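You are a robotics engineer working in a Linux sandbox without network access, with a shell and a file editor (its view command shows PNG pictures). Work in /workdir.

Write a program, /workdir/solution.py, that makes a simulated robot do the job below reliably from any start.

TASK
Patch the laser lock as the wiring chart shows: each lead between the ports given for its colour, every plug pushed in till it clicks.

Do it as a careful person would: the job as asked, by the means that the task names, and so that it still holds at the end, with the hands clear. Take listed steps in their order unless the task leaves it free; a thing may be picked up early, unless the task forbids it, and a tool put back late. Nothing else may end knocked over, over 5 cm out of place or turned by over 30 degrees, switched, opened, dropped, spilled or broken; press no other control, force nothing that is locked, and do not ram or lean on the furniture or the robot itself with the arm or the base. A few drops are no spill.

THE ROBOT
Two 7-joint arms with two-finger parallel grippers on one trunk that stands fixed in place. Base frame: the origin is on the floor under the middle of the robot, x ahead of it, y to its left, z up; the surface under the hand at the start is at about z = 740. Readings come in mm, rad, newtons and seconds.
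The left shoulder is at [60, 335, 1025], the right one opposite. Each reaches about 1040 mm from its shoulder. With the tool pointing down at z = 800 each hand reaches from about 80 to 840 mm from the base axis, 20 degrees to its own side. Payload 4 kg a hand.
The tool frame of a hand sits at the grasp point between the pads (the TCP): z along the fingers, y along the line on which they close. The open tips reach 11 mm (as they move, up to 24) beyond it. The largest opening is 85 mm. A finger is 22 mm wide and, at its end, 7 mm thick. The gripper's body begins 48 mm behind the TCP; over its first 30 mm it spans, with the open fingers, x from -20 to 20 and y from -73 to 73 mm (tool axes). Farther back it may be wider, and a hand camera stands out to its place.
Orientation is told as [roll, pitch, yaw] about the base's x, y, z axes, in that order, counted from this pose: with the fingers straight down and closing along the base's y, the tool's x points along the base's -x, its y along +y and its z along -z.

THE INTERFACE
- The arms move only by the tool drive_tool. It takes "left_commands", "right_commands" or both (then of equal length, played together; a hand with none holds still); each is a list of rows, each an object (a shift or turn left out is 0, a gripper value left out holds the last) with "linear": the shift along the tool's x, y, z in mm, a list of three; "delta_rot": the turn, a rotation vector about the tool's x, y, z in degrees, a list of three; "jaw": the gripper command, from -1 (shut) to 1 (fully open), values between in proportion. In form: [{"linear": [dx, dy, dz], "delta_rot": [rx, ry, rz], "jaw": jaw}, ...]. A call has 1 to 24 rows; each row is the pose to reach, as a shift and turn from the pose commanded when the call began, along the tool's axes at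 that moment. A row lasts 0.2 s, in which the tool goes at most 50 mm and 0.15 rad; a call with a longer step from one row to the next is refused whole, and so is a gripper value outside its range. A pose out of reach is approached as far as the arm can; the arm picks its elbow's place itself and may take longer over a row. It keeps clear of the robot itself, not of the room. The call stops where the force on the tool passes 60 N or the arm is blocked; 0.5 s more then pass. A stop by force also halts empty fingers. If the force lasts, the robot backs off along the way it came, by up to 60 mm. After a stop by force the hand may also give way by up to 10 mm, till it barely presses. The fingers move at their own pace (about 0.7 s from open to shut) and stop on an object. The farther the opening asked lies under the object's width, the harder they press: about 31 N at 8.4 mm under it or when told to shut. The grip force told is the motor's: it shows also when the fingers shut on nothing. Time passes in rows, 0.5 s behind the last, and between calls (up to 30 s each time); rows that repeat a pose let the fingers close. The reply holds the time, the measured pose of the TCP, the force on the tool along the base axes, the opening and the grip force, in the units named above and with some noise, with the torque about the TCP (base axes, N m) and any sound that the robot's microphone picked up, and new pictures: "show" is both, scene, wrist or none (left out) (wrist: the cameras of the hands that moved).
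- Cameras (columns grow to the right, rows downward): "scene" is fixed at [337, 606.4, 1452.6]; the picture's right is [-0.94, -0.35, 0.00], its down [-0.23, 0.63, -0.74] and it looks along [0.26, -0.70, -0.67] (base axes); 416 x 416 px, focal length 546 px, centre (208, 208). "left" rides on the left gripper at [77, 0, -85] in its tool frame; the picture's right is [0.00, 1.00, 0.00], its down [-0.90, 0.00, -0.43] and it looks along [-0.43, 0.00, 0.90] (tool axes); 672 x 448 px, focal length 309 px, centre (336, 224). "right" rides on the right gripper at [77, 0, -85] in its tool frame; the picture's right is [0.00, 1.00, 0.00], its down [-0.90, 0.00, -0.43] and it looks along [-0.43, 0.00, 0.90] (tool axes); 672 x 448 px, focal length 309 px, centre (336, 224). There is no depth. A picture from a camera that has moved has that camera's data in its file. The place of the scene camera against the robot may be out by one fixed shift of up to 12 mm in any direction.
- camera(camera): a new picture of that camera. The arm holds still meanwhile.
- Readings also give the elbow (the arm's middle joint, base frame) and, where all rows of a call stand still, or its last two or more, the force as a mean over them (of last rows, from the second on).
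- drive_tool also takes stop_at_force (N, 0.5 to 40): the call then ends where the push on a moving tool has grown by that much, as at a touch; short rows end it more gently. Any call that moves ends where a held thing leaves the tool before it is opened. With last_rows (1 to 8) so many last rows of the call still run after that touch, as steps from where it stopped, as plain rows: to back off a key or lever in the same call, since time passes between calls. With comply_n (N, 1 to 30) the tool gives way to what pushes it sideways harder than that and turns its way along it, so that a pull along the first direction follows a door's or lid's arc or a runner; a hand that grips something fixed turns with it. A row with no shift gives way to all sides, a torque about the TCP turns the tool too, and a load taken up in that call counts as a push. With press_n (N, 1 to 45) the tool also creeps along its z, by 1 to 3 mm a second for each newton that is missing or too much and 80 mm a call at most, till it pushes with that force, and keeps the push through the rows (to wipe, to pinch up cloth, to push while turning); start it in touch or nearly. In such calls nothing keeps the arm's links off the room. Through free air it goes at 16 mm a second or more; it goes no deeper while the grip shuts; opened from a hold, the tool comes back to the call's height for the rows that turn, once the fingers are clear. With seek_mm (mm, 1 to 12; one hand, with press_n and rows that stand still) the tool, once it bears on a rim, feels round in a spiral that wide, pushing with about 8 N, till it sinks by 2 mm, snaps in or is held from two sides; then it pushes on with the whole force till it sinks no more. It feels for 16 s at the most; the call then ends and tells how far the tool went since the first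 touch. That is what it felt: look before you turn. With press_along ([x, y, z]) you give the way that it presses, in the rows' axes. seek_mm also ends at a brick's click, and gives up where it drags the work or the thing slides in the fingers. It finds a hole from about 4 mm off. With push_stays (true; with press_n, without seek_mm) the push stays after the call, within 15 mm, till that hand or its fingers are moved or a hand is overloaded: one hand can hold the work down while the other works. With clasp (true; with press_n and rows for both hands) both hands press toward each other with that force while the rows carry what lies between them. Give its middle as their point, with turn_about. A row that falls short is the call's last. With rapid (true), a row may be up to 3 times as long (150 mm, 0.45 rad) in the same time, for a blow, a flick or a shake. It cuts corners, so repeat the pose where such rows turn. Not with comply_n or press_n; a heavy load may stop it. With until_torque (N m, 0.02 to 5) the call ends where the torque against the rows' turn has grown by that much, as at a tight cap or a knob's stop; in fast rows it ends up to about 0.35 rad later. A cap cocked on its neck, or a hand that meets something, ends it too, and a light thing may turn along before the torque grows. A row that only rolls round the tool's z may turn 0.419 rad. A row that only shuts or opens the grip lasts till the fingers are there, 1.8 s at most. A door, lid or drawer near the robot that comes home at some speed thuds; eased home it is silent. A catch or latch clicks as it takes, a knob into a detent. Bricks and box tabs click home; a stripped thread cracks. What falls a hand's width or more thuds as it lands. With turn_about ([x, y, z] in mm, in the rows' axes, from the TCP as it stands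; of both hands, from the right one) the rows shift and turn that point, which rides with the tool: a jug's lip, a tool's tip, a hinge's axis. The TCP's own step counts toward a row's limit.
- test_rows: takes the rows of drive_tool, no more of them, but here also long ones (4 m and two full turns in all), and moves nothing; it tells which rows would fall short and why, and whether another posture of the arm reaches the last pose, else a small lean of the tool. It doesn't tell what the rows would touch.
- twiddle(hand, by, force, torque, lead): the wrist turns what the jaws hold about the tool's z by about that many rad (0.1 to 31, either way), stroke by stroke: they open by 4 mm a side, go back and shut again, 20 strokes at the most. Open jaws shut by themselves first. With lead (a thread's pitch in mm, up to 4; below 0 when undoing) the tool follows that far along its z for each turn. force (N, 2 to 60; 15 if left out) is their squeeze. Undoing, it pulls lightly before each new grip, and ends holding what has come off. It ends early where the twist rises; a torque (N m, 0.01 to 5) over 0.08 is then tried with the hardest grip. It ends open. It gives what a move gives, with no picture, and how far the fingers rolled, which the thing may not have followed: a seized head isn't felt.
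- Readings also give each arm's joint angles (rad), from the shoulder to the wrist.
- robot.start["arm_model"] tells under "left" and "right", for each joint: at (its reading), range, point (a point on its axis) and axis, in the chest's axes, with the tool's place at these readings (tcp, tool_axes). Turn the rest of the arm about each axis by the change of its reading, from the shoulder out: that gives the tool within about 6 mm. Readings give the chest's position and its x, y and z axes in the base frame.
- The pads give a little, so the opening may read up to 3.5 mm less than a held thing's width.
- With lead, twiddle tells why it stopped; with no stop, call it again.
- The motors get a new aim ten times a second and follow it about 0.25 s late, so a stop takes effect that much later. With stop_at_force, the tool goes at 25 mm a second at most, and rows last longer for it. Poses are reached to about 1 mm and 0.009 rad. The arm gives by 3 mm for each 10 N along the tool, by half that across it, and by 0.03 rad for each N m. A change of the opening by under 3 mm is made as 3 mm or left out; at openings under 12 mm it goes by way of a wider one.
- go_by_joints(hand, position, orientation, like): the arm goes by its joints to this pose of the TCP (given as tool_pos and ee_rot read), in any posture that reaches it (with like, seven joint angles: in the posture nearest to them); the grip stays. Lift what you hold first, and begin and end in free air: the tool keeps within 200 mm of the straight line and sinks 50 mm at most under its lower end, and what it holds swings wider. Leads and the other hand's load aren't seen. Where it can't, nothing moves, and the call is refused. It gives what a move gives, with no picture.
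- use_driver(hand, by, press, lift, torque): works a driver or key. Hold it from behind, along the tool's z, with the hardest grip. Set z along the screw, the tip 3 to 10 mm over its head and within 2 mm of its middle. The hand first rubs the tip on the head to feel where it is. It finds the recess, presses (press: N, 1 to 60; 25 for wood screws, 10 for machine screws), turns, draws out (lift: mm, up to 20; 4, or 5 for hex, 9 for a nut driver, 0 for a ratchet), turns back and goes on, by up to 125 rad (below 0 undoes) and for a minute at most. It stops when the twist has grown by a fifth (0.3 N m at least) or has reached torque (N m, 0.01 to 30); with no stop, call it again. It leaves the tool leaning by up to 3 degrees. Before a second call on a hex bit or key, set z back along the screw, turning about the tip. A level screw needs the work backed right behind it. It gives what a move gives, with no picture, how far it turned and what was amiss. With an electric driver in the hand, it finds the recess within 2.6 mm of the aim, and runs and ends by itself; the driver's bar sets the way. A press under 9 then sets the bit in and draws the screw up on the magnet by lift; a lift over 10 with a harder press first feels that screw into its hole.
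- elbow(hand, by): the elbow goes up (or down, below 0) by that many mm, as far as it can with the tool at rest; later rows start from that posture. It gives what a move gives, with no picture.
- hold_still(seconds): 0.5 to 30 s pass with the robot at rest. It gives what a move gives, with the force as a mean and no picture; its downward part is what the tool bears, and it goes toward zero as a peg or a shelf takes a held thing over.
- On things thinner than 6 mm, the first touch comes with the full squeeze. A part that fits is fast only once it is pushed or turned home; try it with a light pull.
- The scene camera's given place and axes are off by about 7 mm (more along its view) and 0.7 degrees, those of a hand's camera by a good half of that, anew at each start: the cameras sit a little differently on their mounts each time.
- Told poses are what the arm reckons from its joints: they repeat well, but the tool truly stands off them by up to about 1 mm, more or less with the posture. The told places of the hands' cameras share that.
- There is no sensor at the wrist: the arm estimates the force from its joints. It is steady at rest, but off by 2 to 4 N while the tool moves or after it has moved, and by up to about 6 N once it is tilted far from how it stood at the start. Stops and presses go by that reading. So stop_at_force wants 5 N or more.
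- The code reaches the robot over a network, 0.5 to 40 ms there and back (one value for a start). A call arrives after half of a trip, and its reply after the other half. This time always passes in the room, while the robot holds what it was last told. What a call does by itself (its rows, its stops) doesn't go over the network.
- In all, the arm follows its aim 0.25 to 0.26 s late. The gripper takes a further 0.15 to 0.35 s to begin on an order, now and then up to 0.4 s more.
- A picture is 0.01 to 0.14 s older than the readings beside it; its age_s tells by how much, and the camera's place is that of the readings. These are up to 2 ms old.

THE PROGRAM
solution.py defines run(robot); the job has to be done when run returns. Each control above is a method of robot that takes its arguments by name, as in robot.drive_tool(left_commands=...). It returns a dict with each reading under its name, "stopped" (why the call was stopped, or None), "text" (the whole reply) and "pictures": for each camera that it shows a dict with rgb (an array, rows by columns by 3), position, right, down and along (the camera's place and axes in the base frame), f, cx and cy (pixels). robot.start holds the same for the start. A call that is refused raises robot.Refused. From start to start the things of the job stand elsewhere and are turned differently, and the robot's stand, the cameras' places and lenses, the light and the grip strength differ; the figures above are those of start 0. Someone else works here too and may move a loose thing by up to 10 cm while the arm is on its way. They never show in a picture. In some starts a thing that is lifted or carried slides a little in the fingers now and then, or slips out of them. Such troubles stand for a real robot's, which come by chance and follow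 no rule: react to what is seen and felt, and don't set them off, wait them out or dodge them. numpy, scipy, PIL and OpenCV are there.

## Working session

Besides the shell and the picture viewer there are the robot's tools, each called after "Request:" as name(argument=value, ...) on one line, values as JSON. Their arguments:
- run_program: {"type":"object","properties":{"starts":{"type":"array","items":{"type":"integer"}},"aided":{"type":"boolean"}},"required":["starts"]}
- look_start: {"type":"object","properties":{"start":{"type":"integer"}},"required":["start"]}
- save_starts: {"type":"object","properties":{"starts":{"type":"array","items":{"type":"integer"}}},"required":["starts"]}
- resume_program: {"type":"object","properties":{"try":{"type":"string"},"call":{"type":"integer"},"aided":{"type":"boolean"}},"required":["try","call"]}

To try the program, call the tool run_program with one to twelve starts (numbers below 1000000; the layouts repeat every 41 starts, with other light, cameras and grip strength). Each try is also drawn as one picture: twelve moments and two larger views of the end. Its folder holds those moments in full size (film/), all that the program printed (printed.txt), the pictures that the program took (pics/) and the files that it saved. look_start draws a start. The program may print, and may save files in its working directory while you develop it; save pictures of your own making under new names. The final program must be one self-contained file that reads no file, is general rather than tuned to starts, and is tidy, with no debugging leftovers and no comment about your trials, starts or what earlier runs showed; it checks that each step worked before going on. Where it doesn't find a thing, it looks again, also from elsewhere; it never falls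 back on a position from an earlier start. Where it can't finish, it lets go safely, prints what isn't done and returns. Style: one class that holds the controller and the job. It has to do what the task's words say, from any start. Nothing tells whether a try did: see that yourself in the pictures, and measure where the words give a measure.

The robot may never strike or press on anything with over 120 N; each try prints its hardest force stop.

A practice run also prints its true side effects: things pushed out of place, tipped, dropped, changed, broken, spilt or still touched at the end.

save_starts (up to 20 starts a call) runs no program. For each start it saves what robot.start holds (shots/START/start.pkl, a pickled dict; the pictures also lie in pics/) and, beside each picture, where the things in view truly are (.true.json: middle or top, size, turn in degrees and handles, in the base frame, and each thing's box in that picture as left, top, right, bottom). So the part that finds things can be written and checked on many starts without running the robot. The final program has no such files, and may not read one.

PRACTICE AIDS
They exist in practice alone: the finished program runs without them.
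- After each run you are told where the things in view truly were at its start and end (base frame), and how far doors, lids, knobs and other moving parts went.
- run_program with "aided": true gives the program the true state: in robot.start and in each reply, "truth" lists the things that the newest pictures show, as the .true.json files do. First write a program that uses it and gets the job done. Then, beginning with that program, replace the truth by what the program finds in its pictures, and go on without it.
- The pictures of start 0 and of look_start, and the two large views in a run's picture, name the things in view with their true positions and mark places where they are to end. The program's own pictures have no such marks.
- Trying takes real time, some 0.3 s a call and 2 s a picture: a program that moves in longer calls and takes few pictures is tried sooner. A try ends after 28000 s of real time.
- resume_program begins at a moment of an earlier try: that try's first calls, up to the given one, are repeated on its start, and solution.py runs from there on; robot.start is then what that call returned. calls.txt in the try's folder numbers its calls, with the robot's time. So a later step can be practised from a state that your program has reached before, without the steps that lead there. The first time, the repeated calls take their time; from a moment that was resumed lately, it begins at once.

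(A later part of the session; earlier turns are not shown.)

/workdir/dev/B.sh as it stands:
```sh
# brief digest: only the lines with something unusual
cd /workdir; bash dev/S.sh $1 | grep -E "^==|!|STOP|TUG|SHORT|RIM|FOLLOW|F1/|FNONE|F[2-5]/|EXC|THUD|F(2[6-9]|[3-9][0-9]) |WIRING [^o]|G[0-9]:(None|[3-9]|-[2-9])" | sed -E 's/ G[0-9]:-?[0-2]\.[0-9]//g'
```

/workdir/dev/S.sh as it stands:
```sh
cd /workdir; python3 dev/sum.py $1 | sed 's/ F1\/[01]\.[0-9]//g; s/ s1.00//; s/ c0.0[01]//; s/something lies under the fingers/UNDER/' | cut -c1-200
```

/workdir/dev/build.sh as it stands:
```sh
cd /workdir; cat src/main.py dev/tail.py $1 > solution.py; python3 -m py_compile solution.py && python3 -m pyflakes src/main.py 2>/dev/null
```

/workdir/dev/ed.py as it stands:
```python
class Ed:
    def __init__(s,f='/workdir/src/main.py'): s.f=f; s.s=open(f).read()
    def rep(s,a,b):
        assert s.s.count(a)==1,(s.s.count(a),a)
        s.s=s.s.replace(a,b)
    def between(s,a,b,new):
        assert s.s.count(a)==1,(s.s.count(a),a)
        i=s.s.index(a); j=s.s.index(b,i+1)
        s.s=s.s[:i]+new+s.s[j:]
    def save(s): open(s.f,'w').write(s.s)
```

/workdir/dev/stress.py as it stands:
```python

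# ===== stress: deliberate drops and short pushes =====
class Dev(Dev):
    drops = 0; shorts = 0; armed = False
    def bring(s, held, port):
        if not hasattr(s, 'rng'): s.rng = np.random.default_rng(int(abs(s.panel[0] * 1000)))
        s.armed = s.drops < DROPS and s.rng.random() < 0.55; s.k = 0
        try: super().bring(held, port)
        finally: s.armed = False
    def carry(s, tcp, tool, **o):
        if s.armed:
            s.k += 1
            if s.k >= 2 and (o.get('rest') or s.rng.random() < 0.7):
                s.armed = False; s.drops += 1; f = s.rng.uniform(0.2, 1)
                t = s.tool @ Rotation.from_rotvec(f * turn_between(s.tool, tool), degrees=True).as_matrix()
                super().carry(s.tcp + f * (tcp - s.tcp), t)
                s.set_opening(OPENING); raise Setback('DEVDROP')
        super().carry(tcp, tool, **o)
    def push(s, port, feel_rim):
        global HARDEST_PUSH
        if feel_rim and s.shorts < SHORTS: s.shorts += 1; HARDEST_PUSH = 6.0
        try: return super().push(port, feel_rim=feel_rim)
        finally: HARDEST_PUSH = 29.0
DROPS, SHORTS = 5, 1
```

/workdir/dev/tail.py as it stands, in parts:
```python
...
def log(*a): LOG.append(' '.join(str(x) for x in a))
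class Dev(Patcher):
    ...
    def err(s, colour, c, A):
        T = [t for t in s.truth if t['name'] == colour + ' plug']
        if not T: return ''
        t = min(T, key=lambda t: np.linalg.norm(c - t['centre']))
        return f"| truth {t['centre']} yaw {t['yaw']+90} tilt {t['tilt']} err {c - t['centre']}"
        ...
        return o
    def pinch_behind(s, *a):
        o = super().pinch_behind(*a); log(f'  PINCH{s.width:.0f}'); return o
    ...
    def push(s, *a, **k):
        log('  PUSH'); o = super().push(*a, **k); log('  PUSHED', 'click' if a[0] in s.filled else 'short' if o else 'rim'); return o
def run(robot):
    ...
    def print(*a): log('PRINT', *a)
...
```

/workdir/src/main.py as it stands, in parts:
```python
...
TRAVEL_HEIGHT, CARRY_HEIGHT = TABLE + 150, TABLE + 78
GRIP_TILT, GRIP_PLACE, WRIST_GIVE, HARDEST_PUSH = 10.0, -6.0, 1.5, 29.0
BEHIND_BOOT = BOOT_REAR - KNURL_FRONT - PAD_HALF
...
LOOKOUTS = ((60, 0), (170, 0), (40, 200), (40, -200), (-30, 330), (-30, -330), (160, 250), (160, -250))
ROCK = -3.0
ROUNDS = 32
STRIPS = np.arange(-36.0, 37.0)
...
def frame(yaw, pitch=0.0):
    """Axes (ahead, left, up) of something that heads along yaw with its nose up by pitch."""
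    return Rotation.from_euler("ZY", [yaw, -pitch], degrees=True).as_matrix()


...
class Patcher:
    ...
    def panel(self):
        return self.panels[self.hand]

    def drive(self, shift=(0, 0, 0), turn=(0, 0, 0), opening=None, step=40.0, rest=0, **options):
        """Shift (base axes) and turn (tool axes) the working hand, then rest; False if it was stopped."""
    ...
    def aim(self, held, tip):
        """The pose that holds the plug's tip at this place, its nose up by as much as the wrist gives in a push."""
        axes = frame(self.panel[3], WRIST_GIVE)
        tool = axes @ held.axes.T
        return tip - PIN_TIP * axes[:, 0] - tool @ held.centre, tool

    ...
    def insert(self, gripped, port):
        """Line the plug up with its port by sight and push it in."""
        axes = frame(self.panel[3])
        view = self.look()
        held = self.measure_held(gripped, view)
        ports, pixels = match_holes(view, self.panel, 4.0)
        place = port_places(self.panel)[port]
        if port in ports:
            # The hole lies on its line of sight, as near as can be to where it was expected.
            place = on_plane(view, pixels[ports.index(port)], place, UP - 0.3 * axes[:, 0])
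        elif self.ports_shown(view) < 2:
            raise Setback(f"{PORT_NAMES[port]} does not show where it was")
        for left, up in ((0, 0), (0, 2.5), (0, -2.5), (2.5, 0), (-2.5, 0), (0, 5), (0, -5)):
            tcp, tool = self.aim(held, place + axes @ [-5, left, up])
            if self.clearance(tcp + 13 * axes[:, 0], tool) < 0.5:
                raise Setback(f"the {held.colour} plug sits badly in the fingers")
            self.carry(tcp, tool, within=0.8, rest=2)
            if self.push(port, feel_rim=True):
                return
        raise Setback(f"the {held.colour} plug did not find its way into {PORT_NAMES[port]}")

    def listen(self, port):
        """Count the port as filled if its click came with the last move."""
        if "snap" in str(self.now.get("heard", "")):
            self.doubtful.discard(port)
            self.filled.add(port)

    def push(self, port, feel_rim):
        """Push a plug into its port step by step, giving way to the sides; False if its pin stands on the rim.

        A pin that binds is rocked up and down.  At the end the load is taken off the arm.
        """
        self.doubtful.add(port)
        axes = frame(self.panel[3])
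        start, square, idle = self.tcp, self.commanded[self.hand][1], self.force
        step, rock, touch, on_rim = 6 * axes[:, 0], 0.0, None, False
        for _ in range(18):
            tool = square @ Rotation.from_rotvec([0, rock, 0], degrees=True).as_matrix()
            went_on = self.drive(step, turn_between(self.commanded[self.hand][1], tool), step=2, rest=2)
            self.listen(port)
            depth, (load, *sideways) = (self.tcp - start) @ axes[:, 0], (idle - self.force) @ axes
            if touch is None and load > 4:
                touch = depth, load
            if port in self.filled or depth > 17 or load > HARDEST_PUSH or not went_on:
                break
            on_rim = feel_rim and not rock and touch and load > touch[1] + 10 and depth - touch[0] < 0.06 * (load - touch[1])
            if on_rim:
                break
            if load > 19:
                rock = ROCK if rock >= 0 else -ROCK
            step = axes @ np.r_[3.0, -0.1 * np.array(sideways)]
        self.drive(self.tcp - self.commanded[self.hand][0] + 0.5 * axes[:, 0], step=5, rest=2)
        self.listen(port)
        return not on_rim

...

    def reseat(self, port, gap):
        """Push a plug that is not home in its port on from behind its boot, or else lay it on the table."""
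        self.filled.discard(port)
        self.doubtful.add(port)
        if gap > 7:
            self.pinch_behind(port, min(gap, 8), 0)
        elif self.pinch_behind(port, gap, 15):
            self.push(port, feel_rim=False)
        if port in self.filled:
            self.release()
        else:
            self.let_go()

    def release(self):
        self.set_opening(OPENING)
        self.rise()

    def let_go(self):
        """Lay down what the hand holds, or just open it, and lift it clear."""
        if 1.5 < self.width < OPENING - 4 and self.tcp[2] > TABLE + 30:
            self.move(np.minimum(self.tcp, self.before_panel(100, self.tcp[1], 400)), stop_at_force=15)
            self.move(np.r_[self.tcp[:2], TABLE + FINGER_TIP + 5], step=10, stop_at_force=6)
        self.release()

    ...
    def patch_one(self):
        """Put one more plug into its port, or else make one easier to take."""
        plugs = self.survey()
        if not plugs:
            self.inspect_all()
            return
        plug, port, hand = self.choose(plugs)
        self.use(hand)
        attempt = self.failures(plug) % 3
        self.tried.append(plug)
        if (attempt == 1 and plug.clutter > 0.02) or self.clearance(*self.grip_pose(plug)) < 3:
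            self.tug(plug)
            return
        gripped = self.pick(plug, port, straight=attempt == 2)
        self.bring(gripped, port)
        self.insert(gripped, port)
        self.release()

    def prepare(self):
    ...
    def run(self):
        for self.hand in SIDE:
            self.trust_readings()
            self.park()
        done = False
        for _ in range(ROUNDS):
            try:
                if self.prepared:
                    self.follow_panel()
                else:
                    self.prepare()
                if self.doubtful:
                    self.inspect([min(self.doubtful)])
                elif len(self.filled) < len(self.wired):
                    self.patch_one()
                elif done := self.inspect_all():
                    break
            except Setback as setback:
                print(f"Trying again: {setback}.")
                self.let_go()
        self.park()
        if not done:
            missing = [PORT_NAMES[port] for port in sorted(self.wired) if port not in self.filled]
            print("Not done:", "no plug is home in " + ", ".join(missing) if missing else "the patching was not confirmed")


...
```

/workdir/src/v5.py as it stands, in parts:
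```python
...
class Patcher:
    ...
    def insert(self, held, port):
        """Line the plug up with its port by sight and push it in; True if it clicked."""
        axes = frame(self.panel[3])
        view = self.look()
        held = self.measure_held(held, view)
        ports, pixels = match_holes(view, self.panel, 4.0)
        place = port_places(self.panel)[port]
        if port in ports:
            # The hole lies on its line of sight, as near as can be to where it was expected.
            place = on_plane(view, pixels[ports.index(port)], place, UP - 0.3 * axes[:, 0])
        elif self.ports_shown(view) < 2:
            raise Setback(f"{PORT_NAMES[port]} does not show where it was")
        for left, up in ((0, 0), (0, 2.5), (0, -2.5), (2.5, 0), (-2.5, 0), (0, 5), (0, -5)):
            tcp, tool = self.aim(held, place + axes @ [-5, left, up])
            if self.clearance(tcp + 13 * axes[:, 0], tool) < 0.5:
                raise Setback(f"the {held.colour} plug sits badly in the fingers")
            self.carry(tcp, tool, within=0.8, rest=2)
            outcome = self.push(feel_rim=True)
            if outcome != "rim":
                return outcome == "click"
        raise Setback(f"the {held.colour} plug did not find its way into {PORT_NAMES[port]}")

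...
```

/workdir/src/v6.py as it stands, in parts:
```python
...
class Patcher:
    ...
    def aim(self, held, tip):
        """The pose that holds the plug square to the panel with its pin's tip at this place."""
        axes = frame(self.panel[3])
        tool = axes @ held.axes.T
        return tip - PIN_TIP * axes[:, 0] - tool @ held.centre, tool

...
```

Request:
run_program(starts=[22,26,20], aided=true)

```text
start 22: the program ran to its end; ended at 652 s after 465 calls; force stops 0; side effects: none; picture: runs/027_start22/film.png
truly, at the start (base frame, mm): yellow patch lead middle [305.0, -26.0, 743.0]; yellow plug middle [414.0, 7.0, 746.0], turned -90.0 degrees; yellow plug middle [414.0, -59.0, 746.0], turned -90.0 degrees; blue patch lead middle [278.0, 186.0, 743.0]; blue plug middle [388.0, 154.0, 746.0], turned -123.0 degrees; blue plug middle [352.0, 99.0, 746.0], turned -123.0 degrees; green patch lead middle [323.0, -280.0, 743.0]; green plug middle [413.0, -209.0, 746.0], turned -69.0 degrees; green plug middle [437.0, -270.0, 746.0], turned -69.0 degrees; red patch lead middle [292.0, -116.0, 743.0]; red plug middle [405.0, -94.0, 746.0], turned -95.0 degrees; red plug middle [398.0, -159.0, 746.0], turned -95.0 degrees; coil spacer middle [530.0, -437.0, 779.0], turned -90.0 degrees; coil spacer middle [530.0, -485.0, 779.0], turned -90.0 degrees; trap coil middle [400.0, -479.0, 749.0], turned -86.0 degrees; coil spacer middle [530.0, -533.0, 779.0], turned -90.0 degrees
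truly, at the end (base frame, mm): yellow patch lead middle [362.0, 81.0, 754.0]; yellow plug middle [495.0, 131.0, 782.0], turned -89.0 degrees; yellow plug middle [432.0, -8.0, 746.0], turned -98.0 degrees; blue patch lead middle [387.0, 60.0, 761.0]; blue plug middle [493.0, 85.0, 781.0], turned -90.0 degrees; blue plug middle [495.0, 39.0, 782.0], turned -89.0 degrees; green patch lead middle [323.0, -280.0, 743.0]; green plug middle [413.0, -209.0, 746.0], turned -69.0 degrees; green plug middle [437.0, -270.0, 746.0], turned -69.0 degrees; red patch lead middle [292.0, -116.0, 743.0]; red plug middle [405.0, -94.0, 746.0], turned -95.0 degrees; red plug middle [398.0, -159.0, 746.0], turned -95.0 degrees; heat shield middle [490.0, 385.0, 797.0], turned -90.0 degrees; coil spacer middle [530.0, -437.0, 779.0], turned -90.0 degrees; coil spacer middle [530.0, -485.0, 779.0], turned -90.0 degrees; steel nozzle middle [365.0, 360.0, 762.0], turned -90.0 degrees
8 filled; t 652.3 ; notes 0

start 26: the program ran to its end; ended at 548 s after 381 calls; force stops 0; side effects: none; picture: runs/027_start26/film.png
truly, at the start (base frame, mm): yellow patch lead middle [412.0, 53.0, 744.0]; yellow plug middle [495.0, 126.0, 746.0], turned -74.0 degrees; yellow plug middle [533.0, 60.0, 746.0], turned -69.0 degrees; blue patch lead middle [415.0, 197.0, 743.0]; blue plug middle [515.0, 252.0, 746.0], turned -78.0 degrees; blue plug middle [529.0, 187.0, 746.0], turned -78.0 degrees; green patch lead middle [402.0, -179.0, 743.0]; green plug middle [515.0, -199.0, 746.0], turned -117.0 degrees; green plug middle [485.0, -258.0, 746.0], turned -117.0 degrees; red patch lead middle [414.0, 26.0, 745.0]; red plug middle [529.0, 1.0, 747.0], turned -115.0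 degrees; red plug middle [493.0, -52.0, 746.0], turned -121.0 degrees; steel nozzle middle [465.0, 410.0, 762.0], turned -90.0 degrees; heat shield middle [590.0, 435.0, 797.0], turned -90.0 degrees; nozzle gasket middle [445.0, 490.0, 759.0], turned -90.0 degrees; gasket peg middle [445.0, 490.0, 751.0], turned -90.0 degrees
truly, at the end (base frame, mm): yellow patch lead middle [456.0, 105.0, 752.0]; yellow plug middle [583.0, 161.0, 781.0], turned -87.0 degrees; yellow plug middle [534.0, 57.0, 747.0], turned -64.0 degrees; blue patch lead middle [430.0, 141.0, 747.0]; blue plug middle [533.0, 116.0, 747.0], turned -104.0 degrees; blue plug middle [528.0, 188.0, 747.0], turned -57.0 degrees; green patch lead middle [486.0, -71.0, 762.0]; green plug middle [591.0, -23.0, 782.0], turned -87.0 degrees; green plug middle [595.0, -115.0, 782.0], turned -87.0 degrees; red patch lead middle [414.0, 27.0, 744.0]; red plug middle [528.0, 1.0, 747.0], turned -118.0 degrees; red plug middle [492.0, -53.0, 747.0], turned -121.0 degrees; steel nozzle middle [465.0, 410.0, 762.0], turned -90.0 degrees; heat shield middle [590.0, 435.0, 797.0], turned -90.0 degrees; trap coil middle [500.0, -430.0, 749.0], turned -86.0 degrees; gasket peg middle [445.0, 490.0, 751.0], turned -90.0 degrees
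8 filled; t 547.5 ; notes 1

start 20: the program ran to its end; ended at 628 s after 424 calls; force stops 0; side effects: none; picture: runs/027_start20/film.png
truly, at the start (base frame, mm): yellow patch lead middle [329.0, -42.0, 743.0]; yellow plug middle [419.0, 28.0, 746.0], turned -69.0 degrees; yellow plug middle [443.0, -33.0, 746.0], turned -69.0 degrees; blue patch lead middle [281.0, 152.0, 743.0]; blue plug middle [395.0, 146.0, 746.0], turned -110.0 degrees; blue plug middle [372.0, 84.0, 746.0], turned -110.0 degrees; green patch lead middle [333.0, -360.0, 743.0]; green plug middle [436.0, -312.0, 746.0], turned -82.0 degrees; green plug middle [445.0, -378.0, 746.0], turned -82.0 degrees; red patch lead middle [312.0, -204.0, 743.0]; red plug middle [388.0, -119.0, 746.0], turned -59.0 degrees; red plug middle [423.0, -175.0, 746.0], turned -59.0 degrees; coil spacer middle [530.0, -487.0, 779.0], turned -90.0 degrees; coil spacer middle [530.0, -535.0, 779.0], turned -90.0 degrees; lock chassis middle [578.0, -105.0, 790.0], turned -90.0 degrees; trap coil middle [400.0, -529.0, 749.0], turned -86.0 degrees
truly, at the end (base frame, mm): yellow patch lead middle [329.0, -42.0, 743.0]; yellow plug middle [419.0, 28.0, 746.0], turned -69.0 degrees; yellow plug middle [443.0, -33.0, 746.0], turned -69.0 degrees; blue patch lead middle [281.0, 152.0, 743.0]; blue plug middle [395.0, 146.0, 746.0], turned -110.0 degrees; blue plug middle [372.0, 84.0, 746.0], turned -110.0 degrees; green patch lead middle [389.0, -173.0, 764.0]; green plug middle [496.0, -128.0, 782.0], turned -90.0 degrees; green plug middle [496.0, -220.0, 782.0], turned -89.0 degrees; red patch lead middle [389.0, -219.0, 761.0]; red plug middle [496.0, -174.0, 781.0],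 turned -90.0 degrees; red plug middle [495.0, -266.0, 781.0], turned -90.0 degrees; heat shield middle [490.0, 335.0, 797.0], turned -90.0 degrees; coil spacer middle [530.0, -487.0, 779.0], turned -90.0 degrees; nozzle gasket middle [345.0, 390.0, 759.0], turned -90.0 degrees; steel nozzle middle [365.0, 310.0, 762.0], turned -90.0 degrees
8 filled; t 627.7 ; notes 0
```

```bash
cd /workdir; for d in runs/027_*; do echo == $d; python3 - $d <<'E'
import sys,re
L=open(sys.argv[1]+'/log.txt').read().split('\n'); h=''
for l in L:
    if 'HELD' in l:
        m=re.search(r'HELD (\[.*?\]) tilt (\S+).*pitch (\S+).*?(tilt (\d+) err.*)?$',l); t=re.search(r'tilt (\d+) err (.*)',l)
        h=f"H{m[1]} {m[2]} err {float(m[3])-(int(t[1])-90) if t else 99:.1f}"
    if l.startswith('EXP'): print(l.split(' dev ')[0][4:],'|',h)
    if l.startswith('PRINT'): print(l)
    if 'PUSHED rim' in l: print('rim')
E
done | cut -c1-200
```

```text
== runs/027_start20
port 8 bias 1.5 rock -3 peak 16.0 click | H[-5.2  0.1 21.3] -10.5 err -0.6
port 8 bias -3 rock -3 peak 18.5 click | H[-4.8  0.  21.3] -12.2 err 0.1
port 8 bias 6 rock -3 peak 30.3 click | H[-5.2 -0.2 21.3] -13.6 err 1.1
port 8 bias -3 rock 0 peak 23.0 click | H[-4.   0.  21.1] -13.0 err 1.5
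port 8 bias 6 rock 0 peak 19.2 click | H[-3.6  0.4 21. ] -12.0 err 1.1
port 6 bias 1.5 rock -3 peak 18.6 click | H[-5.6 -0.1 20.8] -5.8 err 1.7
port 6 bias 6 rock 0 peak 17.4 click | H[-6.1  0.  20.9] -6.9 err 1.4
port 6 bias -3 rock 0 peak 22.1 click | H[-6.5 -0.2 21. ] -9.7 err 2.0
port 6 bias 6 rock -3 peak 27.5 click | H[-5.7  0.  20.9] -7.7 err 1.8
port 6 bias -3 rock -3 peak 22.3 click | H[-4.8  0.2 20.7] -6.9 err 1.1
port 5 bias 1.5 rock -3 peak 22.9 click | H[-6.2  0.3 21.4] -8.3 err 1.3
port 5 bias -3 rock -3 peak 22.0 click | H[-6.1  0.1 21.4] -14.1 err 1.2
port 5 bias 6 rock -3 peak 32.3 short | H[-6.  -0.2 21.3] -18.5 err 0.5
port 5 bias -3 rock 0 peak 31.4 short | H[-5.4 -0.3 21.1] -21.4 err 1.4
port 5 bias 6 rock 0 peak 24.8 click | H[-5.2 -0.3 21.2] -23.4 err 1.6
port 7 bias 1.5 rock -3 peak 17.5 click | H[-5.9  0.2 23. ] -17.7 err 0.2
port 7 bias 6 rock 0 peak 30.0 click | H[-5.1  0.3 22.6] -20.3 err -1.2
port 7 bias -3 rock 0 peak 13.2 click | H[-3.5  0.1 22.2] -25.5 err -1.3
port 7 bias 6 rock -3 peak 35.8 short | H[-4.8  0.2 22.8] -27.8 err -1.7
port 7 bias -3 rock -3 peak 22.9 click | H[-2.3  0.  21.6] -29.1 err 1.7
== runs/027_start22
port 3 bias 1.5 rock -3 peak 21.6 click | H[-5.6  1.1 21.4] -10.0 err 0.7
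port 3 bias -3 rock -3 peak 20.5 click | H[-6.2  0.7 21.5] -16.5 err 1.0
port 3 bias 6 rock -3 peak 25.1 click | H[-6.   1.  21.5] -19.3 err -0.7
port 3 bias -3 rock 0 peak 25.5 click | H[-6.2  1.  21.5] -19.6 err 0.0
port 3 bias 6 rock 0 peak 30.5 short | H[-12.4   1.   22.5] -21.6 err -2.3
port 2 bias 1.5 rock -3 peak 17.1 click | H[-5.4  0.9 21.6] -8.9 err 0.4
port 2 bias 6 rock 0 peak 33.0 short | H[-5.   1.  21.3] -11.7 err -0.7
port 2 bias -3 rock 0 peak 27.6 click | H[-2.4  0.6 20.8] -8.4 err 3.5
port 2 bias 6 rock -3 peak 17.9 click | H[-1.1  0.6 20.6] -4.3 err 3.4
port 2 bias -3 rock -3 peak 24.5 click | H[-1.3  1.1 20.7] -4.7 err 3.3
port 1 bias 1.5 rock -3 peak 16.4 click | H[-5.1  0.8 21.2] -10.3 err -0.5
port 1 bias -3 rock -3 peak 17.9 click | H[-5.4  1.1 21.3] -17.1 err -1.1
port 1 bias 6 rock -3 peak 30.1 click | H[-5.9  1.1 21.5] -19.5 err -0.4
port 1 bias -3 rock 0 peak 25.5 click | H[-5.7  1.1 21.3] -19.3 err 0.2
port 1 bias 6 rock 0 peak 26.6 click | H[-6.1  1.4 21.4] -20.9 err 0.8
port 4 bias 1.5 rock -3 peak 24.4 click | H[-5.4  1.  21. ] -11.5 err -2.0
port 4 bias 6 rock 0 peak 31.4 short | H[-4.6  0.9 20.9] -13.9 err -2.7
port 4 bias -3 rock 0 peak 21.2 click | H[-4.5  0.6 20.9] -15.8 err -1.7
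port 4 bias 6 rock -3 peak 33.9 short | H[-5.1  1.  20.9] -17.4 err -1.5
port 4 bias -3 rock -3 peak 22.7 click | H[-4.2  1.  20.7] -21.7 err -2.4
== runs/027_start26
port 1 bias 1.5 rock -3 peak 18.3 click | H[-5.9 -1.7 20.8] -11.3 err -0.6
port 1 bias -3 rock -3 peak 22.2 click | H[-6.  -1.7 20.7] -14.5 err 0.0
port 1 bias 6 rock -3 peak 28.5 click | H[-6.1 -1.5 20.8] -15.2 err -0.2
port 1 bias -3 rock 0 peak 17.2 click | H[-5.7 -1.6 20.7] -16.9 err 0.1
port 1 bias 6 rock 0 peak 34.8 short | H[-6.  -1.7 20.7] -16.8 err 0.4
port 2 bias 1.5 rock -3 peak 21.2 click | H[-6.4 -1.6 21.5] -8.8 err 1.4
port 2 bias 6 rock 0 peak 28.2 click | H[-6.7 -1.6 21.6] -13.3 err 1.1
port 2 bias -3 rock 0 peak 23.7 click | H[-6.6 -1.4 21.6] -17.6 err 0.8
PRINT Trying again: DETECTOR OUT does not show where it was.
port 5 bias 1.5 rock -3 peak 14.0 click | H[-6.1  0.3 19.7] -10.0 err -0.2
port 5 bias -3 rock -3 peak 15.2 click | H[-5.9  0.3 19.6] -11.8 err -0.6
port 5 bias 6 rock -3 peak 23.2 click | H[-6.9  0.3 19.8] -10.9 err 0.1
port 5 bias -3 rock 0 peak 17.6 click | H[-6.3  0.5 19.7] -12.6 err -0.5
port 5 bias 6 rock 0 peak 12.6 click | H[-6.3  0.4 19.7] -11.4 err 0.5
port 7 bias 1.5 rock -3 peak 16.9 click | H[-5.5  0.4 19.6] -7.5 err -1.3
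port 7 bias 6 rock 0 peak 31.5 short | H[-5.7  0.3 19.7] -7.9 err -1.1
port 7 bias -3 rock 0 peak 21.0 click | H[-5.3  0.4 19.6] -8.4 err 0.1
port 7 bias 6 rock -3 peak 29.8 short | H[-4.6  0.4 19.6] -8.0 err -0.6
port 7 bias -3 rock -3 peak 20.1 click | H[-4.3  0.6 19.3] -12.2 err -0.3
```

```bash
cd /workdir; python3 - <<'E'
import sys; sys.path.insert(0,'dev')
from ed import Ed
e=Ed()
e.rep('GRIP_TILT, GRIP_PLACE, WRIST_GIVE, HARDEST_PUSH = 10.0, -6.0, 1.5, 29.0','GRIP_TILT, GRIP_PLACE, HARDEST_PUSH = 10.0, -6.0, 29.0')
e.rep('ROCK = -3.0\n','')
e.rep('''        """The pose that holds the plug's tip at this place, its nose up by as much as the wrist gives in a push."""
        axes = frame(self.panel[3], WRIST_GIVE)
''','''        """The pose that holds the plug square to the panel with its pin's tip at this place."""
        axes = frame(self.panel[3])
''')
e.between('    def listen(self, port):','    def pinch_behind(','''    def clicked(self):
        return "snap" in str(self.now.get("heard", ""))

    def push(self, feel_rim):
        """Push toward the panel step by step, giving way to the sides, then take the load off the arm.

        Tells "click", "rim" if the pin stands on the port's rim and gives no way, or else "short".
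        """
        axes = frame(self.panel[3])
        start, idle, step, touch, outcome = self.tcp, self.force, 6 * axes[:, 0], None, "short"
        for _ in range(18):
            went_on = self.drive(step, step=2, rest=2)
            depth, (load, *sideways) = (self.tcp - start) @ axes[:, 0], (idle - self.force) @ axes
            if touch is None and load > 4:
                touch = depth, load
            if self.clicked():
                outcome = "click"
            elif feel_rim and touch and load > touch[1] + 10 and depth - touch[0] < 0.06 * (load - touch[1]):
                outcome = "rim"
            if outcome != "short" or depth > 17 or load > HARDEST_PUSH or not went_on:
                break
            step = axes @ np.r_[3.0, -0.1 * np.array(sideways)]
        self.drive(self.tcp - self.commanded[self.hand][0] + 0.5 * axes[:, 0], step=5, rest=2)
        return "click" if self.clicked() else outcome

''')
e.rep('''"""Line the plug up with its port by sight and push it in."""''','''"""Line the plug up with its port by sight and push it in; True if it clicked."""''')
e.rep('''            if self.push(port, feel_rim=True):
                return
''','''            outcome = self.push(feel_rim=True)
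            if outcome != "rim":
                return outcome == "click"
''')
e.between('    def reseat(self, port, gap):','    def release(self):','''    def withstands_pull(self):
        return not self.drive(-15 * frame(self.panel[3])[:, 0], stop_at_force=8)

    def reseat(self, port, gap):
        """Push a plug that is not home in its port on from behind its boot, or else lay it on the table."""
        self.filled.discard(port)
        self.doubtful.add(port)
        if gap > 7:
            self.pinch_behind(port, min(gap, 8), 0)
        elif self.pinch_behind(port, gap, 15):
            if self.push(feel_rim=False) == "click" or (gap < 2 and self.withstands_pull()):
                self.filled.add(port)
                self.release()
                return
        self.let_go()

''')
e.rep('''        self.insert(gripped, port)
        self.release()
''','''        self.doubtful.add(port)
        if self.insert(gripped, port):
            self.filled.add(port)
        self.release()
''')
e.rep('''                if self.doubtful:
''','''                self.doubtful -= self.filled
                if self.doubtful:
''')
e.save()
t=Ed('/workdir/dev/tail.py')
t.rep("log('  PUSHED', 'click' if a[0] in s.filled else 'short' if o else 'rim')","log('  PUSHED', o)")
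t.save()
t=Ed('/workdir/dev/stress.py')
t.rep("def push(s, port, feel_rim):","def push(s, feel_rim):"); t.rep("super().push(port, feel_rim=feel_rim)","super().push(feel_rim=feel_rim)"); t.save()
E
bash dev/build.sh; cp src/main.py src/v7.py
```

```text
(no output)
```

Request:
run_program(starts=[22,26,32,33,34,35,36,37])

```text
start 22: the program ran to its end; ended at 414 s after 262 calls; force stops 0; side effects: none; picture: runs/028_start22/film.png
truly, at the start (base frame, mm): yellow patch lead middle [305.0, -26.0, 743.0]; yellow plug middle [414.0, 7.0, 746.0], turned -90.0 degrees; yellow plug middle [414.0, -59.0, 746.0], turned -90.0 degrees; blue patch lead middle [278.0, 186.0, 743.0]; blue plug middle [388.0, 154.0, 746.0], turned -123.0 degrees; blue plug middle [352.0, 99.0, 746.0], turned -123.0 degrees; green patch lead middle [323.0, -280.0, 743.0]; green plug middle [413.0, -209.0, 746.0], turned -69.0 degrees; green plug middle [437.0, -270.0, 746.0], turned -69.0 degrees; red patch lead middle [292.0, -116.0, 743.0]; red plug middle [405.0, -94.0, 746.0], turned -95.0 degrees; red plug middle [398.0, -159.0, 746.0], turned -95.0 degrees; coil spacer middle [530.0, -437.0, 779.0], turned -90.0 degrees; coil spacer middle [530.0, -485.0, 779.0], turned -90.0 degrees; trap coil middle [400.0, -479.0, 749.0], turned -86.0 degrees; coil spacer middle [530.0, -533.0, 779.0], turned -90.0 degrees
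truly, at the end (base frame, mm): yellow patch lead middle [386.0, 60.0, 763.0]; yellow plug middle [490.0, 129.0, 782.0], turned -89.0 degrees; yellow plug middle [492.0, -8.0, 781.0], turned -89.0 degrees; blue patch lead middle [384.0, 60.0, 761.0]; blue plug middle [490.0, 84.0, 782.0], turned -90.0 degrees; blue plug middle [491.0, 38.0, 782.0], turned -89.0 degrees; green patch lead middle [387.0, -102.0, 762.0]; green plug middle [493.0, -54.0, 782.0], turned -89.0 degrees; green plug middle [494.0, -146.0, 782.0], turned -90.0 degrees; red patch lead middle [388.0, -152.0, 763.0]; red plug middle [494.0, -100.0, 782.0], turned -89.0 degrees; red plug middle [495.0, -192.0, 782.0], turned -89.0 degrees; heat shield middle [490.0, 385.0, 797.0], turned -90.0 degrees; coil spacer middle [530.0, -437.0, 779.0], turned -90.0 degrees; coil spacer middle [530.0, -485.0, 779.0], turned -90.0 degrees; steel nozzle middle [365.0, 360.0, 762.0], turned -90.0 degrees
8 filled; t 414.3 ; notes 0

start 26: the program ran to its end; ended at 448 s after 274 calls; force stops 0; side effects: none; picture: runs/028_start26/film.png
truly, at the start (base frame, mm): yellow patch lead middle [412.0, 53.0, 744.0]; yellow plug middle [495.0, 126.0, 746.0], turned -74.0 degrees; yellow plug middle [533.0, 60.0, 746.0], turned -69.0 degrees; blue patch lead middle [415.0, 197.0, 743.0]; blue plug middle [515.0, 252.0, 746.0], turned -78.0 degrees; blue plug middle [529.0, 187.0, 746.0], turned -78.0 degrees; green patch lead middle [402.0, -179.0, 743.0]; green plug middle [515.0, -199.0, 746.0], turned -117.0 degrees; green plug middle [485.0, -258.0, 746.0], turned -117.0 degrees; red patch lead middle [414.0, 26.0, 745.0]; red plug middle [529.0, 1.0, 747.0], turned -115.0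 degrees; red plug middle [493.0, -52.0, 746.0], turned -121.0 degrees; steel nozzle middle [465.0, 410.0, 762.0], turned -90.0 degrees; heat shield middle [590.0, 435.0, 797.0], turned -90.0 degrees; nozzle gasket middle [445.0, 490.0, 759.0], turned -90.0 degrees; gasket peg middle [445.0, 490.0, 751.0], turned -90.0 degrees
truly, at the end (base frame, mm): yellow patch lead middle [506.0, 55.0, 765.0]; yellow plug middle [596.0, 25.0, 781.0], turned -87.0 degrees; blue patch lead middle [496.0, 79.0, 767.0]; blue plug middle [595.0, 117.0, 782.0], turned -88.0 degrees; blue plug middle [597.0, 72.0, 782.0], turned -89.0 degrees; green patch lead middle [492.0, -66.0, 763.0]; green plug middle [598.0, -20.0, 782.0], turned -89.0 degrees; green plug middle [599.0, -112.0, 782.0], turned -89.0 degrees; red patch lead middle [502.0, -81.0, 761.0]; red plug middle [598.0, -66.0, 782.0], turned -91.0 degrees; red plug middle [600.0, -158.0, 782.0], turned -91.0 degrees; steel nozzle middle [465.0, 410.0, 762.0], turned -90.0 degrees; heat shield middle [590.0, 435.0, 797.0], turned -90.0 degrees; trap coil middle [500.0, -430.0, 749.0], turned -86.0 degrees; gasket peg middle [445.0, 490.0, 751.0], turned -90.0 degrees; coil spacer middle [630.0, -387.0, 779.0], turned -90.0 degrees
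8 filled; t 447.8 ; notes 0

start 32: the program ran to its end; ended at 473 s after 287 calls; force stops 0; side effects: none; picture: runs/028_start32/film.png
truly, at the start (base frame, mm): yellow patch lead middle [353.0, 39.0, 743.0]; yellow plug middle [447.0, 104.0, 746.0], turned -72.0 degrees; yellow plug middle [467.0, 41.0, 746.0], turned -72.0 degrees; blue patch lead middle [332.0, 239.0, 743.0]; blue plug middle [445.0, 219.0, 746.0], turned -116.0 degrees; blue plug middle [416.0, 160.0, 746.0], turned -116.0 degrees; green patch lead middle [287.0, -126.0, 743.0]; green plug middle [400.0, -144.0, 747.0], turned -116.0 degrees; green plug middle [372.0, -204.0, 746.0], turned -116.0 degrees; red patch lead middle [369.0, -121.0, 744.0]; red plug middle [477.0, -82.0, 746.0], turned -93.0 degrees; red plug middle [474.0, -149.0, 746.0], turned -93.0 degrees; heat shield middle [540.0, 435.0, 797.0], turned -90.0 degrees; steel nozzle middle [415.0, 410.0, 762.0], turned -90.0 degrees; lock chassis middle [631.0, 16.0, 790.0], turned -90.0 degrees; nozzle gasket middle [395.0, 490.0, 759.0], turned -90.0 degrees
truly, at the end (base frame, mm): yellow patch lead middle [445.0, 109.0, 761.0]; yellow plug middle [549.0, 177.0, 782.0], turned -89.0 degrees; yellow plug middle [549.0, 39.0, 781.0], turned -91.0 degrees; blue patch lead middle [446.0, 128.0, 761.0]; blue plug middle [549.0, 131.0, 782.0], turned -91.0 degrees; blue plug middle [549.0, 85.0, 782.0], turned -90.0 degrees; green patch lead middle [453.0, -48.0, 764.0]; green plug middle [548.0, -99.0, 782.0], turned -91.0 degrees; green plug middle [549.0, -7.0, 782.0], turned -90.0 degrees; red patch lead middle [445.0, -105.0, 760.0]; red plug middle [549.0, -53.0, 782.0], turned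 -90.0 degrees; red plug middle [549.0, -145.0, 781.0], turned -90.0 degrees; heat shield middle [540.0, 435.0, 797.0], turned -90.0 degrees; steel nozzle middle [415.0, 410.0, 762.0], turned -90.0 degrees; coil spacer middle [580.0, -387.0, 779.0], turned -90.0 degrees; trap coil middle [450.0, -429.0, 749.0], turned -86.0 degrees
8 filled; t 472.9 ; notes 1

start 33: the program ran to its end; ended at 783 s after 476 calls; force stops 0; side effects: none; picture: runs/028_start33/film.png
truly, at the start (base frame, mm): yellow patch lead middle [320.0, 40.0, 743.0]; yellow plug middle [423.0, 91.0, 746.0], turned -81.0 degrees; yellow plug middle [434.0, 26.0, 746.0], turned -81.0 degrees; blue patch lead middle [325.0, 158.0, 743.0]; blue plug middle [423.0, 217.0, 746.0], turned -76.0 degrees; blue plug middle [440.0, 153.0, 746.0], turned -76.0 degrees; green patch lead middle [300.0, -253.0, 743.0]; green plug middle [407.0, -210.0, 746.0], turned -85.0 degrees; green plug middle [412.0, -276.0, 746.0], turned -85.0 degrees; red patch lead middle [324.0, -68.0, 743.0]; red plug middle [435.0, -96.0, 746.0], turned -121.0 degrees; red plug middle [401.0, -153.0, 746.0], turned -121.0 degrees; lock chassis middle [579.0, 12.0, 790.0], turned -89.0 degrees; heat shield middle [490.0, 435.0, 797.0], turned -90.0 degrees; steel nozzle middle [365.0, 410.0, 762.0], turned -90.0 degrees; coil spacer middle [530.0, -387.0, 779.0], turned -90.0 degrees
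truly, at the end (base frame, mm): yellow patch lead middle [390.0, 99.0, 763.0]; yellow plug middle [494.0, 171.0, 782.0], turned -89.0 degrees; yellow plug middle [496.0, 33.0, 782.0], turned -89.0 degrees; blue patch lead middle [409.0, 83.0, 751.0]; blue plug middle [494.0, 125.0, 782.0], turned -88.0 degrees; blue plug middle [497.0, 79.0, 766.0], turned -91.0 degrees; green patch lead middle [391.0, -60.0, 762.0]; green plug middle [497.0, -13.0, 782.0], turned -88.0 degrees; green plug middle [499.0, -105.0, 782.0], turned -89.0 degrees; red patch lead middle [393.0, -112.0, 762.0]; red plug middle [499.0, -59.0, 782.0], turned -89.0 degrees; red plug middle [501.0, -151.0, 782.0], turned -89.0 degrees; heat shield middle [490.0, 435.0, 797.0], turned -90.0 degrees; coil spacer middle [530.0, -387.0, 779.0], turned -90.0 degrees; coil spacer middle [530.0, -435.0, 779.0], turned -90.0 degrees; coil spacer middle [530.0, -483.0, 779.0], turned -90.0 degrees
7 filled; t 782.8 ; notes 1

start 34: the program ran to its end; ended at 423 s after 259 calls; force stops 0; side effects: none; picture: runs/028_start34/film.png
truly, at the start (base frame, mm): yellow patch lead middle [318.0, -55.0, 743.0]; yellow plug middle [399.0, 26.0, 746.0], turned -61.0 degrees; yellow plug middle [430.0, -32.0, 746.0], turned -61.0 degrees; blue patch lead middle [266.0, 70.0, 743.0]; blue plug middle [351.0, 146.0, 746.0], turned -65.0 degrees; blue plug middle [379.0, 87.0, 746.0], turned -65.0 degrees; green patch lead middle [300.0, -281.0, 743.0]; green plug middle [395.0, -218.0, 746.0], turned -74.0 degrees; green plug middle [414.0, -282.0, 746.0], turned -74.0 degrees; red patch lead middle [332.0, -151.0, 743.0]; red plug middle [440.0, -115.0, 746.0], turned -89.0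 degrees; red plug middle [442.0, -181.0, 746.0], turned -89.0 degrees; lock chassis middle [585.0, -112.0, 790.0], turned -90.0 degrees; coil spacer middle [530.0, -437.0, 779.0], turned -90.0 degrees; coil spacer middle [530.0, -485.0, 779.0], turned -90.0 degrees; trap coil middle [400.0, -479.0, 749.0], turned -86.0 degrees
truly, at the end (base frame, mm): yellow patch lead middle [399.0, -18.0, 762.0]; yellow plug middle [503.0, 49.0, 782.0], turned -90.0 degrees; yellow plug middle [503.0, -88.0, 782.0], turned -90.0 degrees; blue patch lead middle [395.0, -23.0, 764.0]; blue plug middle [503.0, 3.0, 782.0], turned -90.0 degrees; blue plug middle [503.0, -43.0, 782.0], turned -90.0 degrees; green patch lead middle [398.0, -199.0, 762.0]; green plug middle [503.0, -135.0, 782.0], turned -89.0 degrees; green plug middle [502.0, -227.0, 782.0], turned -89.0 degrees; red patch lead middle [396.0, -218.0, 763.0]; red plug middle [503.0, -181.0, 782.0], turned -90.0 degrees; red plug middle [502.0, -272.0, 782.0], turned -91.0 degrees; heat shield middle [490.0, 385.0, 797.0], turned -90.0 degrees; coil spacer middle [530.0, -437.0, 779.0], turned -90.0 degrees; coil spacer middle [530.0, -485.0, 779.0], turned -90.0 degrees; steel nozzle middle [365.0, 360.0, 762.0], turned -90.0 degrees
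8 filled; t 422.5 ; notes 0

start 35: the program ran to its end; ended at 464 s after 289 calls; force stops 0; side effects: none; picture: runs/028_start35/film.png
truly, at the start (base frame, mm): yellow patch lead middle [314.0, -2.0, 743.0]; yellow plug middle [400.0, 74.0, 746.0], turned -65.0 degrees; yellow plug middle [427.0, 14.0, 746.0], turned -65.0 degrees; blue patch lead middle [256.0, 154.0, 743.0]; blue plug middle [352.0, 215.0, 746.0], turned -74.0 degrees; blue plug middle [370.0, 151.0, 746.0], turned -74.0 degrees; green patch lead middle [241.0, -213.0, 743.0]; green plug middle [336.0, -151.0, 746.0], turned -74.0 degrees; green plug middle [355.0, -214.0, 746.0], turned -74.0 degrees; red patch lead middle [320.0, -107.0, 743.0]; red plug middle [410.0, -44.0, 746.0], turned -64.0 degrees; red plug middle [438.0, -104.0, 746.0], turned -64.0 degrees; coil spacer middle [530.0, -387.0, 779.0], turned -90.0 degrees; coil spacer middle [530.0, -435.0, 779.0], turned -90.0 degrees; lock chassis middle [577.0, 6.0, 790.0], turned -91.0 degrees; spacer stand middle [530.0, -435.0, 751.0], turned -90.0 degrees
truly, at the end (base frame, mm): yellow patch lead middle [392.0, 101.0, 763.0]; yellow plug middle [498.0, 169.0, 782.0], turned -91.0 degrees; yellow plug middle [496.0, 31.0, 782.0], turned -92.0 degrees; blue patch lead middle [393.0, 111.0, 759.0]; blue plug middle [497.0, 123.0, 781.0], turned -91.0 degrees; blue plug middle [497.0, 77.0, 782.0], turned -91.0 degrees; green patch lead middle [387.0, -58.0, 763.0]; green plug middle [495.0, -15.0, 782.0], turned -91.0 degrees; green plug middle [493.0, -107.0, 782.0], turned -91.0 degrees; red patch lead middle [388.0, -92.0, 762.0]; red plug middle [494.0, -61.0, 782.0], turned -91.0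 degrees; red plug middle [492.0, -153.0, 782.0], turned -91.0 degrees; heat shield middle [490.0, 435.0, 797.0], turned -90.0 degrees; coil spacer middle [530.0, -387.0, 779.0], turned -90.0 degrees; coil spacer middle [530.0, -435.0, 779.0], turned -90.0 degrees; coil spacer middle [530.0, -483.0, 779.0], turned -90.0 degrees
8 filled; t 464.0 ; notes 1

start 36: the program ran to its end; ended at 453 s after 274 calls; force stops 0; side effects: none; picture: runs/028_start36/film.png
truly, at the start (base frame, mm): yellow patch lead middle [343.0, -29.0, 743.0]; yellow plug middle [451.0, 8.0, 746.0], turned -88.0 degrees; yellow plug middle [454.0, -58.0, 746.0], turned -88.0 degrees; blue patch lead middle [347.0, 100.0, 743.0]; blue plug middle [420.0, 188.0, 746.0], turned -57.0 degrees; blue plug middle [457.0, 132.0, 746.0], turned -57.0 degrees; green patch lead middle [282.0, -234.0, 743.0]; green plug middle [386.0, -185.0, 746.0], turned -81.0 degrees; green plug middle [395.0, -250.0, 746.0], turned -81.0 degrees; red patch lead middle [359.0, -134.0, 743.0]; red plug middle [472.0, -113.0, 746.0], turned -96.0 degrees; red plug middle [465.0, -178.0, 746.0], turned -96.0 degrees; coil spacer middle [580.0, -437.0, 779.0], turned -90.0 degrees; coil spacer middle [580.0, -485.0, 779.0], turned -90.0 degrees; coil spacer middle [580.0, -533.0, 779.0], turned -90.0 degrees; trap coil middle [450.0, -480.0, 749.0], turned -86.0 degrees
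truly, at the end (base frame, mm): yellow patch lead middle [431.0, 49.0, 762.0]; yellow plug middle [534.0, 122.0, 782.0], turned -88.0 degrees; yellow plug middle [536.0, -16.0, 782.0], turned -88.0 degrees; blue patch lead middle [508.0, 95.0, 776.0]; blue plug middle [535.0, 75.0, 781.0], turned -87.0 degrees; blue plug middle [536.0, 30.0, 782.0], turned -90.0 degrees; green patch lead middle [436.0, -130.0, 763.0]; green plug middle [537.0, -63.0, 782.0], turned -88.0 degrees; green plug middle [541.0, -155.0, 782.0], turned -88.0 degrees; red patch lead middle [435.0, -148.0, 761.0]; red plug middle [539.0, -108.0, 781.0], turned -89.0 degrees; red plug middle [542.0, -200.0, 781.0], turned -89.0 degrees; heat shield middle [540.0, 385.0, 797.0], turned -90.0 degrees; steel nozzle middle [415.0, 360.0, 762.0], turned -90.0 degrees; nozzle gasket middle [395.0, 440.0, 759.0], turned -90.0 degrees; coil spacer middle [580.0, -437.0, 779.0], turned -90.0 degrees
8 filled; t 452.7 ; notes 0

start 37: the program ran to its end; ended at 432 s after 266 calls; force stops 0; side effects: none; picture: runs/028_start37/film.png
truly, at the start (base frame, mm): yellow patch lead middle [351.0, 128.0, 743.0]; yellow plug middle [466.0, 133.0, 746.0], turned -104.0 degrees; yellow plug middle [450.0, 69.0, 746.0], turned -104.0 degrees; blue patch lead middle [334.0, 304.0, 743.0]; blue plug middle [447.0, 319.0, 746.0], turned -99.0 degrees; blue plug middle [436.0, 254.0, 746.0], turned -99.0 degrees; green patch lead middle [346.0, -195.0, 743.0]; green plug middle [458.0, -175.0, 746.0], turned -97.0 degrees; green plug middle [451.0, -240.0, 746.0], turned -97.0 degrees; red patch lead middle [367.0, -26.0, 743.0]; red plug middle [473.0, 17.0, 746.0], turned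 -85.0 degrees; red plug middle [479.0, -49.0, 746.0], turned -85.0 degrees; lock chassis middle [616.0, 25.0, 790.0], turned -89.0 degrees; heat shield middle [540.0, 485.0, 797.0], turned -90.0 degrees; coil spacer middle [580.0, -337.0, 779.0], turned -90.0 degrees; steel nozzle middle [415.0, 460.0, 762.0], turned -90.0 degrees
truly, at the end (base frame, mm): yellow patch lead middle [428.0, 117.0, 761.0]; yellow plug middle [532.0, 185.0, 782.0], turned -88.0 degrees; yellow plug middle [534.0, 47.0, 782.0], turned -90.0 degrees; blue patch lead middle [426.0, 113.0, 763.0]; blue plug middle [533.0, 139.0, 782.0], turned -89.0 degrees; blue plug middle [533.0, 93.0, 782.0], turned -89.0 degrees; green patch lead middle [428.0, -44.0, 763.0]; green plug middle [534.0, 1.0, 782.0], turned -89.0 degrees; green plug middle [535.0, -91.0, 782.0], turned -89.0 degrees; red patch lead middle [429.0, -92.0, 761.0]; red plug middle [535.0, -45.0, 782.0], turned -89.0 degrees; red plug middle [536.0, -137.0, 782.0], turned -89.0 degrees; heat shield middle [540.0, 485.0, 797.0], turned -90.0 degrees; steel nozzle middle [415.0, 460.0, 762.0], turned -90.0 degrees; trap coil middle [450.0, -380.0, 749.0], turned -86.0 degrees; coil spacer middle [580.0, -385.0, 779.0], turned -90.0 degrees
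8 filled; t 432.4 ; notes 0
```

```bash
cd /workdir; bash dev/B.sh 028; python3 dev/f1.py 028
```

```text
== 028_start22
== 028_start26
 #140 r[544, -9] y-38 ->6r H(-5,20,-18) H(-6,20,-16) F33 adv9 SHORT G6:3.7 PRESS PINCH7 F14 adv4 ok
== 028_start32
 #146 b[413, 156] y-26 s0.88 c0.19 ->3l STOP#157 !#157 the plug could not be carried on.
 #195 g[399, -142] y-26 c0.21 ->7r STOP#205 H(-6,24,-10) H(-5,24,-9) F9 adv7 ok
== 028_start33
 #227 b[440, 149] y29 s0.84 c0.06 ->3l H(-7,18,-26) H(-6,17,-26) F26 adv18 SHORT G3:9.4 PRESS PINCH0 G3:9.4 PRESS PINCH0 F1/6.4 FOLLOW [-2.9 -2.1  0.   0.9] G3:5.4 PRESS PINCH0 F1/6.6 FOLLOW [ 3.3  1.
== 028_start34
== 028_start35
 #202 y[396, 75] y17 c0.07 ->1l STOP#210 H(-5,24,-9) H(-5,24,-11) F11 adv8 ok
 #230 b[422, 130] y57 s0.87 c0.04 ->3l STOP#237 !#237 UNDER at the blue plug.
 #243 b[423, 128] y57 s0.94 c0.07 ->3l TUG STOP#248
== 028_start36
 #86 g[393, -251] y9 ->7r H(-6,22,-11) H(-5,22,-11) F19 adv8 ok F2/0.6
 #201 g[385, -154] y53 c0.15 ->5r STOP#210 H(-5,25,-10) H(-5,25,-9) F13 adv7 ok
== 028_start37
64 mean F 16.6 sd 5.0 max 33.1 clicks 62.0
t1 mean -11.4 sd 2.4 corr -0.42
t2 mean -10.8 sd 2.4 corr -0.34
dt mean 0.7 sd 1.2 corr 0.14
dx mean -0.1 sd 0.6 corr -0.11
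dz mean 0.0 sd 0.2 corr 0.09
z2 mean 21.1 sd 1.2 corr -0.22
port mean 4.5 sd 2.3 corr -0.11
left mean 0.5 sd 0.5 corr 0.16
{32: np.float64(16.2), 33: np.float64(16.6), 34: np.float64(17.0), 35: np.float64(13.4), 36: np.float64(16.3), 37: np.float64(17.9), 22: np.float64(18.1), 26: np.float64(17.0)}
```

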